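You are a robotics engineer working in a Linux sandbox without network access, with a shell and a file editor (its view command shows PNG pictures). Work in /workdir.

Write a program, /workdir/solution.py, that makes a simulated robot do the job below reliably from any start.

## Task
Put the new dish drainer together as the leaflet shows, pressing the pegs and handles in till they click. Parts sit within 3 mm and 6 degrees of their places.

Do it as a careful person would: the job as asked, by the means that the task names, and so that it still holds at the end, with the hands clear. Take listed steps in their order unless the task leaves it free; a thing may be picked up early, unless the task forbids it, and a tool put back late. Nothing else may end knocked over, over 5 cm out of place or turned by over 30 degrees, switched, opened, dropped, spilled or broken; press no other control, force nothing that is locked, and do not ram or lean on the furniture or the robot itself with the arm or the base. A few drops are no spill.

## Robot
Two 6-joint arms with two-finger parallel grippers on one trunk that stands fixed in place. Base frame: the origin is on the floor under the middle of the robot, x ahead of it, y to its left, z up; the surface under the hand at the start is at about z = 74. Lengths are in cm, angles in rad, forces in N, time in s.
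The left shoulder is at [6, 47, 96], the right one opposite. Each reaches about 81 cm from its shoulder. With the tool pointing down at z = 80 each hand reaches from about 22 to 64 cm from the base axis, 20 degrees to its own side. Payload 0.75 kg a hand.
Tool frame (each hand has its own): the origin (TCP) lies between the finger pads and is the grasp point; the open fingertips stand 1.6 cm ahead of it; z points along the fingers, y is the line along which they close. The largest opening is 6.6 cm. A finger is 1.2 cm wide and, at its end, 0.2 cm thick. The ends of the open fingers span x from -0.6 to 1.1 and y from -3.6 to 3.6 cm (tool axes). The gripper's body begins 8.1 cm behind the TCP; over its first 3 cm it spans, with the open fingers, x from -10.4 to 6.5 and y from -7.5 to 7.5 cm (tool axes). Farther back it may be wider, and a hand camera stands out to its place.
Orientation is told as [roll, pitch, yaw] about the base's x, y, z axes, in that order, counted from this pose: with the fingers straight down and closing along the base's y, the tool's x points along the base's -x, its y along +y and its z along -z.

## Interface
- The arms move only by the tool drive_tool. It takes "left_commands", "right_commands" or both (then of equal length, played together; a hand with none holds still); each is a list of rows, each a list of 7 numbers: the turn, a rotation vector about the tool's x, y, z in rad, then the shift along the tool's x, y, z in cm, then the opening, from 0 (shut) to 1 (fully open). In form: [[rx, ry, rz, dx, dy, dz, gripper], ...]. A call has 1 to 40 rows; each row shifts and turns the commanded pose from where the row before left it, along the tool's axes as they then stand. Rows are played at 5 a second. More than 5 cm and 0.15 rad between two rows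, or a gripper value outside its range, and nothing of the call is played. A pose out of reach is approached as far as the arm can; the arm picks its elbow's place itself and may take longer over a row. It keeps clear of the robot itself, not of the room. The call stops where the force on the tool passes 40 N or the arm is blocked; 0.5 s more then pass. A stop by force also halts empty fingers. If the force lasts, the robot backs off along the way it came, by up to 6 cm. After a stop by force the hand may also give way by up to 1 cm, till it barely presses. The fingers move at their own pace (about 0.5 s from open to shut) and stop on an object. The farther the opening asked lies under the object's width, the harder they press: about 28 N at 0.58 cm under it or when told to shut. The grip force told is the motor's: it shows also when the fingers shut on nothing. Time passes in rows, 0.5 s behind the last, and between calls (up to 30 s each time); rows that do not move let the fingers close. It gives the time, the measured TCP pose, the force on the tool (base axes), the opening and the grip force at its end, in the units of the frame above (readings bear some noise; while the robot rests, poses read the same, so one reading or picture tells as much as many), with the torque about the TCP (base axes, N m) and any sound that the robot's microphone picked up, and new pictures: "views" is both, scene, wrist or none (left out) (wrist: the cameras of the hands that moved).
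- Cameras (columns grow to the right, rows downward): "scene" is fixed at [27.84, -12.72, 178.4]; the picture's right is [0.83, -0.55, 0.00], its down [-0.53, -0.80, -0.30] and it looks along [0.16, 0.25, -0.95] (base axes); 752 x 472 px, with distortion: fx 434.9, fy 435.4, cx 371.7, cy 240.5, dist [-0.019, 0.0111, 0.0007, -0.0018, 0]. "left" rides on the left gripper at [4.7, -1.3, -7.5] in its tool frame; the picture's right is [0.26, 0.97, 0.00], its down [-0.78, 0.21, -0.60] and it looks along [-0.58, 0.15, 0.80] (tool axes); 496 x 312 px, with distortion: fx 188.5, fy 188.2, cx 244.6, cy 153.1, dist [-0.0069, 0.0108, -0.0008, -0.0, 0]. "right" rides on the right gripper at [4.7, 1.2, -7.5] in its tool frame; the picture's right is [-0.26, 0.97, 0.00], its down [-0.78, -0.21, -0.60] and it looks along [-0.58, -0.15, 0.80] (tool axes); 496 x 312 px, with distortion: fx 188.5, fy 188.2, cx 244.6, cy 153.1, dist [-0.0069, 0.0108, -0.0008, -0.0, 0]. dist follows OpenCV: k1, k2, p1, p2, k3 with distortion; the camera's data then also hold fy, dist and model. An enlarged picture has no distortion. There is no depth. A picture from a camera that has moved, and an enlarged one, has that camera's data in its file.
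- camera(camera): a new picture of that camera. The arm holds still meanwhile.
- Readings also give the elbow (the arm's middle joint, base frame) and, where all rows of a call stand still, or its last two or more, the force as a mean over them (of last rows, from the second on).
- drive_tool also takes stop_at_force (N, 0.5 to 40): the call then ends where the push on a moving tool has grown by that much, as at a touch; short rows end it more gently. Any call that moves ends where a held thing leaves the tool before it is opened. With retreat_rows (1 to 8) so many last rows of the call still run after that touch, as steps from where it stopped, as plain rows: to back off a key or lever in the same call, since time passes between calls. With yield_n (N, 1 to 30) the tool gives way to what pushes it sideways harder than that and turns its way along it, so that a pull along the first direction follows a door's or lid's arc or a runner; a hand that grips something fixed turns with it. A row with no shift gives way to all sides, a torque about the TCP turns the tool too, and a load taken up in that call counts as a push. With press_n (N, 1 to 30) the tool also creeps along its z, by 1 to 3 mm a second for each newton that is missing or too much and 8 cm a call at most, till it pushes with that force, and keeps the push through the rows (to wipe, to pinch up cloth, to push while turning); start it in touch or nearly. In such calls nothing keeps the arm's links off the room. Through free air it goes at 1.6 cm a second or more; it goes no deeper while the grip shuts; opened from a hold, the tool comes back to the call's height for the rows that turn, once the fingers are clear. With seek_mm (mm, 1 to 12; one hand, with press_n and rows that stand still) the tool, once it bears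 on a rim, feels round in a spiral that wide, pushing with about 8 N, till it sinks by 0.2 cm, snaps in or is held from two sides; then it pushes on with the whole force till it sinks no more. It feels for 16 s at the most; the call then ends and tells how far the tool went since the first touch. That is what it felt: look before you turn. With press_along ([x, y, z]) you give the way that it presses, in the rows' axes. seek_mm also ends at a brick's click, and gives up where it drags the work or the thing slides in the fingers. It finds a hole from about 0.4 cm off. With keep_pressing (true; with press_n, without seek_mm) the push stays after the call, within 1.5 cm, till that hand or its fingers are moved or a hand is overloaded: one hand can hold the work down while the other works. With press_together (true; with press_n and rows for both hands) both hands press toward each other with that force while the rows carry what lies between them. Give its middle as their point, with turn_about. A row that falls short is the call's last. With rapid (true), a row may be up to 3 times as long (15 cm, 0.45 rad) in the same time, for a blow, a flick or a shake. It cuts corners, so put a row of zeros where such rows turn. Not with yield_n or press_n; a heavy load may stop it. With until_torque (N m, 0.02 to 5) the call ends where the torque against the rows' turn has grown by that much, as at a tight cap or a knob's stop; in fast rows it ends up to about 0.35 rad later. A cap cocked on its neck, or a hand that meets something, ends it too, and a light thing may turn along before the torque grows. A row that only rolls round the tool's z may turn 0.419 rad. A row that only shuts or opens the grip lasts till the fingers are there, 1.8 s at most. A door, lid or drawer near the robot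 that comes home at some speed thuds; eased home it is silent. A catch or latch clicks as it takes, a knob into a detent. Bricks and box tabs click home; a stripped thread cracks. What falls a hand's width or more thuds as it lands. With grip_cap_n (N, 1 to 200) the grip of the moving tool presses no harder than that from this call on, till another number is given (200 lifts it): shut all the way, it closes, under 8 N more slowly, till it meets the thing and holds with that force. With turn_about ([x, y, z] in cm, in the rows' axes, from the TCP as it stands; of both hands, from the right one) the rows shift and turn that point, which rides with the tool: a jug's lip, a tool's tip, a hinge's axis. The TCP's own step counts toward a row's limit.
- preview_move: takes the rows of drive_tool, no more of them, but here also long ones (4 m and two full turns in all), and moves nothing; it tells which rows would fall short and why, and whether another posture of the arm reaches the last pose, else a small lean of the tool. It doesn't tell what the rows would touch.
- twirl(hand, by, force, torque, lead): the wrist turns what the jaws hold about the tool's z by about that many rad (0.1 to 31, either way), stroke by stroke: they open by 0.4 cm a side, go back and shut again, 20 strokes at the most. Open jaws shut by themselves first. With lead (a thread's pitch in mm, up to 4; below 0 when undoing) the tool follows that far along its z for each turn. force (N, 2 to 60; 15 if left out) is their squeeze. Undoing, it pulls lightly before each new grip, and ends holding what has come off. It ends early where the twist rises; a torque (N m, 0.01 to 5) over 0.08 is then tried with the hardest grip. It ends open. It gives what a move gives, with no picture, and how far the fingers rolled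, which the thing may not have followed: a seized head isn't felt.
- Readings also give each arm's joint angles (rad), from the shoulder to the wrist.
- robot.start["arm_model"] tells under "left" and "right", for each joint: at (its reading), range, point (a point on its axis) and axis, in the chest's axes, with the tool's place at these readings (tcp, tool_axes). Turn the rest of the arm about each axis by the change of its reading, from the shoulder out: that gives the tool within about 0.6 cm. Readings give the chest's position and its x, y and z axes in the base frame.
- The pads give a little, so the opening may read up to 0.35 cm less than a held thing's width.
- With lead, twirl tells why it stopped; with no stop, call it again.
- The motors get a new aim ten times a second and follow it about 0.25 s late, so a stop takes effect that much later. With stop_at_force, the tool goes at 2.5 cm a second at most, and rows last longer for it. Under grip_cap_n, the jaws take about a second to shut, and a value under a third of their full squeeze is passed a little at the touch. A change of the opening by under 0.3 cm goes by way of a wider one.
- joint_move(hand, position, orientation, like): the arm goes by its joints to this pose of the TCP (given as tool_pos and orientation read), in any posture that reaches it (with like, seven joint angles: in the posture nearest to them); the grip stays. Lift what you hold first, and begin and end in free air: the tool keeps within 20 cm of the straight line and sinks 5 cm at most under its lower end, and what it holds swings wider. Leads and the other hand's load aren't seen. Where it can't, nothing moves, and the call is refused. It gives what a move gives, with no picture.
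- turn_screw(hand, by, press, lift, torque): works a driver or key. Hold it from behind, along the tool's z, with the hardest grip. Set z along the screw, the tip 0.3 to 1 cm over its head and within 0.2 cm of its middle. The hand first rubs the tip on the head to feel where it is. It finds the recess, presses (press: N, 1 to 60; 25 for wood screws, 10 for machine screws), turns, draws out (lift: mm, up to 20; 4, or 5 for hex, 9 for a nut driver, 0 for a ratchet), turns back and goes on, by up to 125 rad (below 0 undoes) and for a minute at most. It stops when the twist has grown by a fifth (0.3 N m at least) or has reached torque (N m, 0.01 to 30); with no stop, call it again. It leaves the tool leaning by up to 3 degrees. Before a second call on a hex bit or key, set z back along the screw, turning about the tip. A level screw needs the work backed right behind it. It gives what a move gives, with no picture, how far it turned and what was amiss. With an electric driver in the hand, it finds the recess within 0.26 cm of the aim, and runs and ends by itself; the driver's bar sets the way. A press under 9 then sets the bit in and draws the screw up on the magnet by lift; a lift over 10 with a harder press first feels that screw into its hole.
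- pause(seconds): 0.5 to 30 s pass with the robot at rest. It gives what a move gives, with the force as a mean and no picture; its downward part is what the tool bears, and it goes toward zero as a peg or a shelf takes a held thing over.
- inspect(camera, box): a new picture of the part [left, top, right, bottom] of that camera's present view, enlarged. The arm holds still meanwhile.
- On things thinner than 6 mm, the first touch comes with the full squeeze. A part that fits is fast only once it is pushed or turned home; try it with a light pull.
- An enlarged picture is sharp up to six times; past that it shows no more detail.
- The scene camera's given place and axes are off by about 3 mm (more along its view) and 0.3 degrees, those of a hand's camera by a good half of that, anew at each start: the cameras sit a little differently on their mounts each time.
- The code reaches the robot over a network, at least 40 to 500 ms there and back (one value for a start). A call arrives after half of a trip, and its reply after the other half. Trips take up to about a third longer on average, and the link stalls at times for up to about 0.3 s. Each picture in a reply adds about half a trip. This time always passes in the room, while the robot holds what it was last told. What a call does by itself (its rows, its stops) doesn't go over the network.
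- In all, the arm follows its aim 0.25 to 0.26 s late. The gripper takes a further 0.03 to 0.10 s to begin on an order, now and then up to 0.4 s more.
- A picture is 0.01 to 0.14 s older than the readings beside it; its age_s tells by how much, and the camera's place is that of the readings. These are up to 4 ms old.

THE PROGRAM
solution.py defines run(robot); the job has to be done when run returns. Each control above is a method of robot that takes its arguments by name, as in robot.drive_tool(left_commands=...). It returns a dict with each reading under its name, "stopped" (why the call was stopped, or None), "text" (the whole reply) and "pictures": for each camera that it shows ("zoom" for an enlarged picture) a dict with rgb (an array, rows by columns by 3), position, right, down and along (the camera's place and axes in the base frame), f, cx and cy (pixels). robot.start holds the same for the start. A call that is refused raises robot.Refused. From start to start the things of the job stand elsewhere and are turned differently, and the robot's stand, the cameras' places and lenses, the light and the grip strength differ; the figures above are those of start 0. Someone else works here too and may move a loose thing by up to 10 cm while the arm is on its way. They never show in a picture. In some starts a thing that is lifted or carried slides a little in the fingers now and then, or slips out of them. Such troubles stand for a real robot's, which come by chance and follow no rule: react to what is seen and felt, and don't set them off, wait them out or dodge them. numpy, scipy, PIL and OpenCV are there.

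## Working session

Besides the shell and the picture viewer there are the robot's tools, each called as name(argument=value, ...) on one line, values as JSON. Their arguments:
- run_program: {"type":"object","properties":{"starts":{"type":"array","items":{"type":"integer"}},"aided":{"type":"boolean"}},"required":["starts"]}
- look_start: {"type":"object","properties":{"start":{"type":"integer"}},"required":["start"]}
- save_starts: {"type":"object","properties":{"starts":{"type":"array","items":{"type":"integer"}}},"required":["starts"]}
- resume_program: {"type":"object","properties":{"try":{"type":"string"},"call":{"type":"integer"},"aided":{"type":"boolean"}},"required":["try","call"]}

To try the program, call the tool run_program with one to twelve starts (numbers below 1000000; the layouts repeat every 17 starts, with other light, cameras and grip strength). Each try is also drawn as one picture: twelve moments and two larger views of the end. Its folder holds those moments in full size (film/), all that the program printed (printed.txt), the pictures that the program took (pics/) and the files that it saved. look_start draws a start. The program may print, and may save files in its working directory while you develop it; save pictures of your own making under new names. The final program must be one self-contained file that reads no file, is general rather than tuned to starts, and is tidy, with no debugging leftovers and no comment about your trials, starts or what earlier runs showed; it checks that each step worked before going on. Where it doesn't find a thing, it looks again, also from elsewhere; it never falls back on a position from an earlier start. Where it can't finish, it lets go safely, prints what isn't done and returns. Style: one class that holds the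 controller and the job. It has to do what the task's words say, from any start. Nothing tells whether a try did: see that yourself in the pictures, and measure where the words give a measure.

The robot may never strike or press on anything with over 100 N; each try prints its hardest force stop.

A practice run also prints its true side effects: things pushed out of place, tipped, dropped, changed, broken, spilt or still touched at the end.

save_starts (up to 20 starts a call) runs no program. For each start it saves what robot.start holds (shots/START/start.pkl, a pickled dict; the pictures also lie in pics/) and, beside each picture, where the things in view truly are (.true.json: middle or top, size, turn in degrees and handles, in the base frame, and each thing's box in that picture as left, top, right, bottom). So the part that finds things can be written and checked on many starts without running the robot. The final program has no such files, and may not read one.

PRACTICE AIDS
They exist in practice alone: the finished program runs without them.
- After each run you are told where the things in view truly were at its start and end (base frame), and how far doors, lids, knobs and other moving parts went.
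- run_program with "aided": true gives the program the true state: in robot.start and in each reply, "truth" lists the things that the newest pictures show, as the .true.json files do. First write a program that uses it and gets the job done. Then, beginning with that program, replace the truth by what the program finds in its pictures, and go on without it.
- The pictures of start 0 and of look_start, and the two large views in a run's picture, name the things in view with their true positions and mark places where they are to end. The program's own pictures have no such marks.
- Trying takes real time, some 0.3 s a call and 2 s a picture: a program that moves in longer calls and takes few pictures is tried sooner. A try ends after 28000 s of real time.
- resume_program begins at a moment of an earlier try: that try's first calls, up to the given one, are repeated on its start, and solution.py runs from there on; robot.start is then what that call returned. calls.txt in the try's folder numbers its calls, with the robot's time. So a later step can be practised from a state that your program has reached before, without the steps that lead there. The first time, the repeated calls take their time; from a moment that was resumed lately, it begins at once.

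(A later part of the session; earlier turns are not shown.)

```bash
cd /workdir; sed -n 268,292p runs/044_start135/log.txt | cut -c1-200; echo ...; sed -n 320,400p runs/044_start135/log.txt | cut -c1-170; echo ...; sed -n 606,720p runs/044_start135/log.txt | cut -c1-170
```

```text
422/238 hand base 0.74 [-0.30 -0.54 0.04 | 1.5 -0.8 -2.2] #69
425/240 hand base 0.72 [-0.30 -0.59 0.03 | 1.4 -0.8 -2.4] #70
428/241 settle [-0.    0.07  0.1 ] 
430/242 settle [-0.   -0.02  0.1 ] 
432/243 hold 5.23 5.25 26.70 
435/245 steer 0.66 jump [0.11 -0.10 -0.00 | 0.0 0.0 -0.8] 5.23 
435/245    miss [-0.01 -0.17 0.00 | 0.0 0.0 3.4] lead [0.00 0.00 0.00 | 0.0 0.0 0.0]  base [35.2, 9.5] -83.0 
440/247 steer 0.66 jump [0.33 -0.06 0.00 | 0.0 0.0 -1.0] 5.23 
440/247    miss [-0.48 -0.21 -0.00 | 0.0 0.0 2.3] lead [-0.01 -0.13 0.00 | 0.0 0.0 2.8]  base [34.0, 10.6] -67.0 
444/249 steer 0.65 jump [1.18 -0.03 0.00 | 0.0 0.0 -4.1] 5.25 
444/249    miss [0.15 0.08 -0.00 | 0.0 0.0 3.0] lead [-0.40 -0.30 0.00 | 0.0 0.0 4.6]  base [33.6, 12.4] -53.0 
449/251 steer 0.64 jump [2.05 0.32 -0.00 | 0.0 0.0 -7.0] 5.14 
449/251    miss [0.24 -0.12 0.00 | 0.0 0.0 6.3] lead [-0.28 -0.24 0.00 | 0.0 0.0 7.0]  base [34.5, 11.6] -41.0 
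452/253 steer 0.65 jump [0.37 0.08 -0.00 | 0.0 0.0 -1.2] 5.11 
452/253    miss [-0.15 -0.34 0.00 | 0.0 0.0 3.0] lead [-0.08 -0.34 0.00 | 0.0 0.0 12.0]  base [34.1, 10.1] -38.0 
455/255 steer 0.64 jump [0.87 1.71 0.00 | 0.0 0.0 1.5] 0.49 
455/255    miss [-0.40 -2.13 -0.00 | 0.0 0.0 -0.3] lead [-0.21 -0.60 0.00 | 0.0 0.0 14.4]  base [34.6, 11.3] -34.0 
457/257 steer 0.57 jump [-2.94 -0.74 -0.00 | 0.0 0.0 11.2] 0.29 
457/257    miss [0.05 -0.44 0.00 | 0.0 0.0 -11.3] lead [-0.53 -2.31 0.00 | 0.0 0.0 14.2]  base [30.8, 9.2] -23.0 
472/262 survey base 0.57 [31.24  9.17] -22.60 
472/262 survey hoop_tray 0.68 [45.78 42.77] -4.68 
472/262 survey peg_tray 0.68 [ 46.   -21.92] -0.22 
472/263 survey cup 0.60 [ 55.5  -15.51  74.4 ] 0.06 
472/263 view #71
472/263 PLAN 6346 cup6 handle9 (right [-3.85 -8.88] 0 [41.24  5.42] -7.60) handle8 peg13 peg12 peg11 peg10 
...
526/291 hand base 0.71 [-0.17 -0.67 0.05 | 1.9 -1.0 -2.4] #78
526/291 CHECK cup 0.61 [-0.01 -0.03 -0.06 | -0.2 0.2 0.4] 0.67 TRUE d [-0.06  0.07] z 0.0 yaw 0 tilt 0 base [30.8, 9.5] -22.0 #79
526/291 FIT (handle 15.20 0 1.57) right 1.74 0.50 
531/293 hand peg_tray 0.81 [0.08 -0.71 0.02 | 1.9 -0.6 -2.4] #80
534/295 hand peg_tray 0.79 [0.04 -0.73 0.03 | 1.9 -0.7 -2.6] #81
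534/295 part 0.80 [-0.01 -0.01 0.00 | -0.2 -0.2 -0.0] 
536/296 settle [0.   0.18 0.01] 
538/297 settle [-0.07 -0.09  0.05] 
540/298 grip 0.88 27.00 
540/299 held 0.78 [0.02 0.00 -0.02 | 1.2 -0.1 0.1] 
540/299 DELIVER handle base 0.86 
547/302 held 0.67 [-0.00 -0.01 -0.00 | 0.3 0.0 -0.1] 
547/302 hand base 0.73 [-0.34 -0.84 0.23 | 1.9 -1.3 -2.5] #82
552/304 held 0.63 [-0.00 -0.02 -0.01 | 0.8 0.0 -0.0] 
552/304 hand base 0.45 [-0.29 -0.82 0.25 | 1.9 -1.2 -2.6] #83
554/305 settle [ 0.02  0.01 -0.09] 
554/306 held 0.70 [-0.00 -0.02 -0.01 | 0.6 0.0 -0.1] 
554/306 hand base 0.48 [-0.33 -1.21 0.22 | 1.6 -1.1 -2.3] #84
554/306 seen [-0.15 -0.42 1.63 | -0.5 0.3 0.4] TRUE d [0.18 0.07] z 1.6 yaw 0 tilt 1 base [30.8, 9.5] -22.0 
557/307 settle [-0.02  0.02 -0.16] 
557/308 held 0.67 [0.00 0.00 -0.00 | -0.9 0.0 -0.4] 
557/308 hand base 0.46 [-0.35 -1.19 0.23 | 1.6 -1.1 -2.2] #85
557/308 seen [-0.01 -0.10 1.60 | -1.5 0.1 -0.1] TRUE d [0.26 0.42] z 1.6 yaw 0 tilt 1 base [30.8, 9.5] -22.0 
557/308 over 0 [-0.01 -0.10 1.60 | -1.5 0.1 -0.1] TRUE d [0.26 0.42] z 1.6 yaw 0 tilt 1 base [30.8, 9.5] -22.0 
559/309 down [0.11 -0.08 1.31 | -0.1 -0.3 -0.1] TRUE d [0.26 0.42] z 1.3 yaw 0 tilt 2 base [30.9, 9.6] -22.0 
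561/310 touch [0. 0.] [-0.15 -0.00 1.16 | 0.1 0.4 -0.1] TRUE d [0.13 0.47] z 1.2 yaw -1 tilt 2 base [30.9, 9.6] -22.0 
563/311 touch [0. 0.] [-0.07 -0.19 1.15 | -0.0 0.1 -0.3] TRUE d [0.16 0.38] z 1.2 yaw -1 tilt 3 base [30.9, 9.6] -22.0 
563/312 held 0.65 [0.00 0.00 0.07 | 0.4 -0.0 -0.3] 0.70 [0.00 -0.01 0.00 | 0.5 -1.3 -0.2] 
563/312 hand base 0.53 [-0.42 -1.18 0.22 | 1.6 -1.1 -2.3] #86
563/312 seen [-0.01 -0.02 1.18 | 1.4 -1.2 -0.2] TRUE d [0.16 0.38] z 1.2 yaw -1 tilt 3 base [30.9, 9.6] -22.0 
567/313 push 6 [-0.19 -0.39 1.09 | -0.2 0.5 -0.3] TRUE d [0.11 0.25] z 1.2 yaw -1 tilt 5 base [30.9, 9.6] -22.0 
567/314 held 0.66 [0.00 -0.02 0.10 | 3.9 -0.0 -0.1] 0.69 [0.00 -0.03 0.00 | 4.0 -1.6 -0.0] 
567/314 hand base 0.60 [-0.42 -1.18 0.22 | 1.6 -1.0 -2.4] #87
567/314 seen [-0.01 0.01 1.13 | 3.8 -1.2 -0.4] TRUE d [0.11 0.25] z 1.2 yaw -1 tilt 5 base [30.9, 9.6] -22.0 
571/317 held 0.71 [0.00 -0.00 0.00 | 0.2 -0.0 -0.1] 0.71 [0.00 -0.00 0.00 | 0.2 -0.0 -0.1] 
571/317 hand base 0.57 [-0.42 -1.14 0.22 | 1.7 -1.1 -2.4] #88
574/318 settle [-0.12 -0.02  0.18] 
574/319 held 0.70 [0.00 0.00 0.00 | 0.0 0.0 0.1] 0.70 [0.00 0.00 0.00 | 0.0 0.0 0.1] 
574/319 hand base 0.57 [-0.38 -0.98 0.15 | 1.8 -1.0 -2.5] #89
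574/319 seen [0.01 0.28 1.86 | 0.3 0.1 -0.1] TRUE d [0.18 0.6 ] z 1.9 yaw 0 tilt 1 base [30.9, 9.6] -22.0 
577/320 settle [ 0.2  -0.1  -0.06] 
579/321 settle [-0.06  0.1  -0.04] 
579/322 held 0.74 [0.00 -0.00 -0.00 | -0.1 0.0 -0.1] 0.74 [0.00 0.00 -0.00 | -0.1 0.0 -0.1] 
579/322 hand base 0.63 [-0.39 -0.93 -0.23 | 1.9 -1.0 -2.9] #90
579/322 seen [0.08 0.12 1.33 | 0.2 -0.0 -0.7] TRUE d [0.16 0.38] z 1.8 yaw 0 tilt 1 base [30.9, 9.6] -22.0 
579/322 over 1 [0.08 0.12 1.33 | 0.2 -0.0 -0.7] TRUE d [0.16 0.38] z 1.8 yaw 0 tilt 1 base [30.9, 9.6] -22.0 
581/323 down [0.06 -0.02 0.84 | -0.2 -0.1 -0.0] TRUE d [0.11 0.25] z 1.3 yaw 0 tilt 1 base [30.9, 9.6] -22.0 
583/324 touch [0. 0.] [-0.09 -0.04 0.72 | 0.0 0.4 -0.1] TRUE d [0.11 0.25] z 1.2 yaw 0 tilt 1 base [30.9, 9.6] -22.0 
585/325 touch [0. 0.] [-0.01 -0.04 0.72 | 0.0 0.1 0.3] TRUE d [0.11 0.25] z 1.2 yaw 1 tilt 2 base [30.9, 9.6] -22.0 
585/326 held 0.72 [0.00 0.02 0.10 | 0.2 -0.0 0.0] 0.73 [0.00 -0.00 0.00 | 0.4 -1.2 -0.0] 
585/326 hand base 0.58 [-0.41 -1.03 -0.57 | 1.7 -1.0 -2.7] #91
585/326 seen [0.06 -0.09 0.42 | 0.2 -1.1 0.6] TRUE d [0.11 0.25] z 1.2 yaw 1 tilt 2 base [30.9, 9.6] -22.0 
588/327 push 6 [-0.08 -0.41 0.36 | -0.4 0.1 -0.2] TRUE d [0.14 0.16] z 1.2 yaw 0 tilt 4 base [30.9, 9.6] -22.0 
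588/328 held 0.70 [0.00 0.01 0.12 | 2.6 -0.0 0.3] 0.69 [0.00 -0.02 0.01 | 2.9 -1.2 0.2] 
588/328 hand base 0.58 [-0.44 -1.02 -0.58 | 1.7 -1.0 -2.7] #92
588/328 seen [-0.11 -0.11 0.47 | 2.2 0.2 0.1] TRUE d [0.14 0.16] z 1.2 yaw 0 tilt 4 base [30.9, 9.6] -22.0 
592/329 push 9 [-0.19 -0.35 0.45 | -0.1 0.2 -0.4] TRUE d [0.01 0.21] z 1.2 yaw 0 tilt 4 base [30.9, 9.6] -22.0 
592/330 held 0.68 [0.00 0.00 0.04 | 2.4 -0.0 -0.0] 0.68 [0.00 -0.01 0.00 | 2.5 -0.4 0.0] 
592/330 hand base 0.61 [-0.47 -0.92 -0.54 | 1.8 -0.9 -2.3] #93
592/330 seen [-0.19 0.02 0.52 | 2.4 0.3 -0.1] TRUE d [0.01 0.21] z 1.2 yaw 0 tilt 4 base [30.9, 9.6] -22.0 
596/331 push 12 [-0.45 -1.05 0.23 | -0.1 0.3 -0.8] TRUE d [-0.17 -0.4 ] z 1.0 yaw -1 tilt 12 base [30.8, 9.6] -22.0 
596/332 held 0.33 [0.00 0.01 0.08 | -2.7 0.0 0.0] 0.50 [0.00 -0.02 0.01 | 9.1 -1.0 0.2] 
596/332 hand base 0.65 [-0.56 -1.08 -0.71 | 1.6 -0.9 -2.4] #94
596/332 seen [-0.47 -0.28 0.16 | 8.9 -0.7 -0.7] TRUE d [-0.17 -0.4 ] z 1.0 yaw -1 tilt 12 base [30.8, 9.6] -22.0 
600/335 held 0.71 [0.00 -0.00 0.01 | 3.0 -0.0 -0.1] 0.70 [0.00 -0.01 -0.00 | 3.0 -0.2 -0.1] 
600/335 TUG handle True 0.62 [-0.33 -0.11 0.78 | 11.5 -0.7 -1.0] [-0.30 -0.11 0.72 | 11.7 -0.7 -1.0] TRUE d [-0.04 -0.45] z 1.6 yaw -1 tilt 13 base [30.8, 9.6] -22.0 
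614/340 held 0.70 [0.00 0.00 0.02 | 1.1 -0.0 0.1] 0.70 [0.00 -0.01 0.00 | 1.1 -0.3 0.1] 
614/340 hand base 0.47 [-0.61 -0.95 -0.72 | 1.7 -0.8 -2.3] #95
617/341 settle [ 0.05  0.09 -0.02] 
617/342 held 0.67 [0.00 -0.00 -0.01 | -0.1 -0.0 -0.0] 0.67 [-0.00 -0.00 -0.01 | -0.1 -0.2 0.0] 
617/342 hand base 0.67 [-0.63 -0.83 -0.40 | 1.9 -0.8 -2.4] #96
617/342 seen [0.12 0.25 2.04 | -0.2 -0.1 -0.3] TRUE d [0.35 0.46] z 2.5 yaw 0 tilt 1 base [30.9, 9.6] -22.0 
620/343 settle [0.05 0.09 0.12] 
620/344 held 0.66 [0.00 -0.00 -0.01 | 0.5 -0.0 -0.0] 0.66 [-0.00 -0.00 -0.00 | 0.5 -0.2 0.0] 
620/344 hand base 0.75 [-0.64 -0.85 -0.28 | 2.2 -0.8 -2.4] #97
620/344 seen [0.09 0.18 1.99 | 0.7 -0.3 0.3] TRUE d [0.29 0.33] z 2.3 yaw 0 tilt 1 base [30.9, 9.6] -22.0 
620/344 over 2 [0.09 0.18 1.99 | 0.7 -0.3 0.3] TRUE d [0.29 0.33] z 2.3 yaw 0 tilt 1 base [30.9, 9.6] -22.0 
623/345 down [0.29 -0.41 1.60 | -0.0 -1.0 -0.8] TRUE d [ 0.52 -0.23] z 1.9 yaw -1 tilt 1 base [30.9, 9.6] -22.0 
625/346 touch [0.   0.13] [-0.20 -0.38 1.53 | 0.6 -0.1 -1.3] TRUE d [ 0.07 -0.19] z 1.8 yaw -1 tilt 1 base [30.9, 9.6] -22.0 
625/347 held 0.71 [0.00 -0.00 -0.00 | -0.3 -0.0 0.0] 0.71 [0.00 -0.00 -0.00 | -0.3 -0.1 0.0] 
625/347 hand base 0.66 [-0.88 -0.87 -0.20 | 1.8 -0.6 -2.2] #98
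...
910/504    miss [0.14 -0.56 0.00 | -0.0 0.0 -0.1] lead [0.60 -0.02 0.00 | 0.0 0.0 -0.8]  base [40.0, 5.5] -1.0 
922/509 survey base 0.66 [40.37  4.9 ] -0.92 
922/509 survey hoop_tray 0.68 [45.78 42.77] -4.69 
922/509 survey peg_tray 0.62 [ 45.75 -21.92] -0.31 
922/509 view #144
922/509 PLAN 5712 handle8 peg10 peg11 peg12 peg13 
922/509 FIT (handle -15.20 0 1.57) right 0.39 0.20 
930/511 hand peg_tray 0.70 [0.25 -0.60 0.09 | 1.5 -0.7 -2.5] #145
932/513 hand peg_tray 0.69 [0.21 -0.62 0.09 | 1.5 -0.6 -2.6] #146
932/513 part 0.83 [0.02 -0.01 -0.00 | -0.1 -0.5 0.0] 
935/514 settle [-0.05  0.25  0.05] 
937/515 settle [-0.02  0.01  0.03] 
939/516 grip 0.90 27.20 
939/517 held 0.86 [-0.03 -0.00 -0.02 | 0.3 -0.1 -0.0] 
939/517 DELIVER handle peg_tray 0.00 
943/520 held 0.82 [0.00 0.00 0.00 | 0.2 -0.1 0.1] 
943/520 hand peg_tray 0.56 [0.18 -0.61 0.08 | 1.5 -0.6 -2.6] #147
945/521 settle [-0.17  0.08 -0.22] 
947/522 settle [ 0.01 -0.16 -0.13] 
950/523 settle [ 0.02 -0.06 -0.05] 
950/524 held 0.83 [0.00 0.00 0.00 | 0.2 -0.1 0.2] 
950/524 hand peg_tray 0.52 [0.17 -0.62 0.07 | 1.4 -0.6 -2.7] #148
950/524 seen [0.01 -0.08 1.69 | -0.2 0.1 -0.3] TRUE d [ 0.01 -0.13] z 1.8 yaw 0 tilt 1 base [40.0, 5.4] -1.0 
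950/524 over 0 [0.01 -0.08 1.69 | -0.2 0.1 -0.3] TRUE d [ 0.01 -0.13] z 1.8 yaw 0 tilt 1 base [40.0, 5.4] -1.0 
952/525 down [0.11 0.02 1.03 | 0.2 -0.2 -0.0] TRUE d [ 0.11 -0.03] z 1.0 yaw 0 tilt 1 base [40.0, 5.4] -1.0 
954/526 touch [0. 0.] [-0.22 0.02 0.88 | -0.0 0.5 -0.1] TRUE d [-0.19 -0.04] z 0.9 yaw 0 tilt 1 base [40.0, 5.4] -1.0 
956/527 touch [0. 0.] [-0.18 -0.04 0.58 | -0.1 0.4 0.0] TRUE d [-0.19 -0.14] z 0.6 yaw 0 tilt 1 base [40.0, 5.4] -1.0 
956/528 held 0.85 [-0.00 -0.00 -0.01 | 0.2 -0.0 0.1] 0.85 [-0.00 -0.00 -0.00 | 0.2 -0.0 0.1] 
956/528 hand peg_tray 0.62 [0.24 -0.54 0.32 | 1.3 -0.6 -2.7] #149
956/528 seen [-0.15 0.05 0.83 | -0.2 0.4 -0.1] TRUE d [-0.19 -0.14] z 0.6 yaw 0 tilt 1 base [40.0, 5.4] -1.0 
960/530 push 4 [-0.14 0.05 0.22 | 0.1 0.3 -0.1] TRUE d [-0.09 -0.13] z 0.0 yaw 0 tilt 1 base [40.0, 5.4] -1.0 
960/531 held 0.83 [0.00 0.00 0.03 | 0.1 -0.1 -0.0] 0.85 [-0.00 -0.00 -0.00 | 0.1 -0.5 0.0] 
960/531 hand peg_tray 0.62 [0.21 -0.53 0.32 | 1.3 -0.6 -2.8] #150
960/531 seen [-0.13 0.05 0.23 | 0.2 -0.1 -0.2] TRUE d [-0.09 -0.13] z 0.0 yaw 0 tilt 1 base [40.0, 5.4] -1.0 
960/531 RESULT handle 0 
966/534 TROUBLE the handle had to go back 
972/536 survey base 0.66 [40.37  4.9 ] -0.93 
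972/536 survey hoop_tray 0.68 [45.78 42.77] -4.68 
972/536 survey peg_tray 0.62 [ 45.77 -21.95] -0.38 
972/536 view #151
972/536 PLAN 5712 handle8 peg13 peg12 peg11 peg10 
972/536 FIT (handle -15.20 0 1.57) right 2.81 0.64 
980/538 hand peg_tray 0.75 [-0.09 -0.69 0.34 | 2.3 -0.2 -2.4] #152
982/540 hand peg_tray 0.69 [-0.16 -0.66 0.26 | 2.3 0.1 -2.6] #153
982/540 part 0.72 [-0.01 0.01 0.00 | -0.0 -0.4 0.4] 
985/541 settle [-0.07  0.11  0.02] 
987/542 settle [ 0.16 -0.05  0.14] 
989/543 grip 0.85 26.60 
989/544 held 0.66 [-0.07 -0.02 0.02 | 1.5 0.1 -0.1] 
989/544 DELIVER handle peg_tray 0.28 
993/547 held 0.59 [-0.00 -0.07 0.04 | 1.6 0.0 -0.3] 
993/547 hand peg_tray 0.72 [-0.18 -0.65 0.26 | 2.3 0.2 -2.7] #154
996/548 settle [ 0.01  0.04 -0.13] 
996/549 held 0.59 [-0.00 -0.08 0.02 | 1.7 0.0 -0.3] 
996/549 hand peg_tray 0.68 [-0.19 -0.61 0.23 | 2.3 0.3 -2.9] #155
996/549 seen [-0.02 0.06 1.57 | -0.1 0.1 -0.3] TRUE d [0. 0.] z 1.5 yaw 0 tilt 2 base [40.0, 5.4] -1.0 
996/549 over 0 [-0.02 0.06 1.57 | -0.1 0.1 -0.3] TRUE d [0. 0.] z 1.5 yaw 0 tilt 2 base [40.0, 5.4] -1.0 
998/550 down [0.08 0.09 0.94 | 0.2 -0.1 0.1] TRUE d [0.1 0. ] z 0.9 yaw 0 tilt 1 base [40.0, 5.4] -1.0 
1000/551 touch [0. 0.] [-0.32 -0.04 0.53 | 0.0 0.7 -0.0] TRUE d [-0.3 -0.1] z 0.5 yaw 0 tilt 2 base [40.0, 5.4] -1.0 
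1000/552 held 0.64 [-0.00 -0.02 0.18 | 1.2 0.0 -0.1] 0.60 [-0.00 -0.08 0.00 | 1.7 -0.4 -0.3] 
1000/552 hand peg_tray 0.69 [-0.15 -0.50 0.24 | 2.4 0.3 -2.9] #156
1000/552 seen [-0.32 0.10 0.69 | -0.4 0.7 0.1] TRUE d [-0.3 -0.1] z 0.5 yaw 0 tilt 2 base [40.0, 5.4] -1.0 
1004/554 push 4 [-0.05 0.06 0.16 | 0.3 -0.1 -0.2] TRUE d [ 0.  -0.2] z -0.1 yaw 0 tilt 0 base [40.0, 5.4] -1.0 
1004/555 held 0.67 [0.00 0.01 0.02 | -0.6 0.0 0.1] 0.67 [0.00 0.01 0.01 | -0.6 -0.1 0.1] 
1004/555 hand peg_tray 0.67 [-0.19 -0.46 0.25 | 2.3 0.4 -2.9] #157
1004/555 seen [-0.12 0.01 0.19 | -0.5 0.1 -0.1] TRUE d [ 0.  -0.2] z -0.1 yaw 0 tilt 0 base [40.0, 5.4] -1.0 
1004/555 RESULT handle 0 
1010/558 TROUBLE the handle had to go back 
1016/560 survey base 0.66 [40.37  4.9 ] -0.92 
1016/560 survey hoop_tray 0.68 [45.78 42.77] -4.69 
1016/560 survey peg_tray 0.60 [ 45.82 -22.09] -0.60 
1016/560 view #158
1016/560 PLAN 5686 handle8 peg10 peg11 peg12 peg13 
1016/560 FIT (handle -15.20 0 1.57) right 0.40 0.36 
1024/562 hand peg_tray 0.70 [-0.06 -0.46 0.42 | 1.5 -0.4 -3.2] #159
1027/564 hand peg_tray 0.62 [-0.10 -0.50 0.41 | 1.4 -0.3 -3.3] #160
1027/564 part 0.69 [-0.02 -0.03 0.00 | -0.5 -0.6 -0.1] 
1029/565 settle [-0.    0.16 -0.09] 
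1032/566 settle [-0.13  0.11  0.11] 
1033/567 grip 0.84 27.40 
1033/568 held 0.79 [-0.15 -0.03 0.04 | -0.2 0.4 -0.3] 
1033/568 DELIVER handle base 0.02 
1042/571 held 0.64 [-0.00 0.02 0.20 | 0.0 0.0 0.2] 
1042/571 hand base 0.75 [-0.39 -0.72 0.26 | 2.0 -0.5 -2.1] #161
1045/573 held 0.72 [-0.00 0.00 0.09 | 0.2 0.1 0.2] 
1045/573 hand base 0.70 [-0.45 -0.72 0.24 | 2.0 -0.5 -2.2] #162
1048/574 settle [ 0.19 -0.08 -0.03] 
1050/575 settle [ 0.14 -0.13 -0.05] 
1052/576 settle [ 0.15 -0.02 -0.08] 
1054/577 settle [-0.05 -0.18 -0.17] 
1054/578 held 0.79 [-0.00 -0.00 0.09 | 0.4 0.1 0.2] 
1054/578 hand base 0.79 [-0.45 -0.74 0.24 | 2.0 -0.5 -2.2] #163
1054/578 seen [-0.18 0.04 1.58 | 0.4 0.4 -0.1] TRUE d [-0.07  0.1 ] z 1.8 yaw 0 tilt 1 base [40.0, 5.4] -1.0 
1057/579 settle [ 0.02 -0.14 -0.15] 
1059/580 settle [-0.08  0.21  0.06] 
1061/581 settle [ 0.06  0.01 -0.02] 
1061/582 held 0.75 [-0.00 -0.01 0.08 | 0.5 0.1 0.3] 
1061/582 hand base 0.77 [-0.45 -0.71 0.23 | 2.0 -0.6 -2.2] #164
1061/582 seen [0.02 -0.04 1.71 | -0.0 0.1 0.1] TRUE d [0.13 0.1 ] z 1.9 yaw 0 tilt 1 base [40.0, 5.4] -1.0 
1061/582 over 0 [0.02 -0.04 1.71 | -0.0 0.1 0.1] TRUE d [0.13 0.1 ] z 1.9 yaw 0 tilt 1 base [40.0, 5.4] -1.0 
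1064/583 down [0.13 -0.04 1.00 | -0.0 -0.2 0.3] TRUE d [0.23 0.01] z 1.2 yaw 0 tilt 1 base [40.0, 5.4] -1.0 
1065/584 touch [0. 0.] [-0.18 0.00 0.84 | -0.0 0.4 0.1] TRUE d [-0.07  0.1 ] z 1.0 yaw 0 tilt 1 base [40.0, 5.4] -1.0 
1067/585 touch [0. 0.] [-0.09 0.04 0.58 | 0.3 0.2 0.1] TRUE d [0.03 0.1 ] z 0.8 yaw 0 tilt 1 base [40.0, 5.4] -1.0 
1067/586 held 0.79 [-0.00 -0.00 0.08 | 0.0 0.0 0.2] 0.77 [0.00 -0.01 0.01 | 0.1 -0.2 0.1] 
1067/586 hand base 0.78 [-0.46 -0.72 0.23 | 1.9 -0.6 -2.2] #165
1067/586 seen [-0.10 -0.01 0.58 | -0.2 0.2 0.0] TRUE d [0.03 0.1 ] z 0.8 yaw 0 tilt 1 base [40.0, 5.4] -1.0 
   TEXT 587 heard: snap
1069/587 push 6 [-0.41 0.08 -0.11 | 0.2 0.8 0.1] TRUE d [-0.17 -0.  ] z 0.1 yaw 0 tilt 1 base [39.9, 5.4] -1.0 
1072/588 eased [-0.11 -0.06 -0.14 | 0.4 0.2 -0.1] TRUE d [0.03 0.  ] z 0.0 yaw 0 tilt 0 base [40.0, 5.4] -1.0 
1074/589 eased [-0.10 -0.08 -0.14 | 0.2 0.0 -0.1] TRUE d [0.03 0.  ] z 0.0 yaw 0 tilt 0 base [40.0, 5.4] -1.0 
1074/589 RESULT handle 0 
1082/594 hand base 0.78 [-0.37 -0.74 0.22 | 2.0 -0.7 -2.3] #166
1082/594 CHECK handle 0.89 [0.00 -0.00 -0.00 | -0.1 -0.3 0.0] 0.90 TRUE d [0.03 0.  ] z 0.0 yaw 0 tilt 0 base [40.0, 5.4] -1.0 #167
1082/594 FIT (peg -10.80 -7.20 0) right 0.00 0.00 
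1087/596 hand peg_tray 0.71 [0.05 -0.42 0.07 | 1.1 -1.0 -3.0] #168
```

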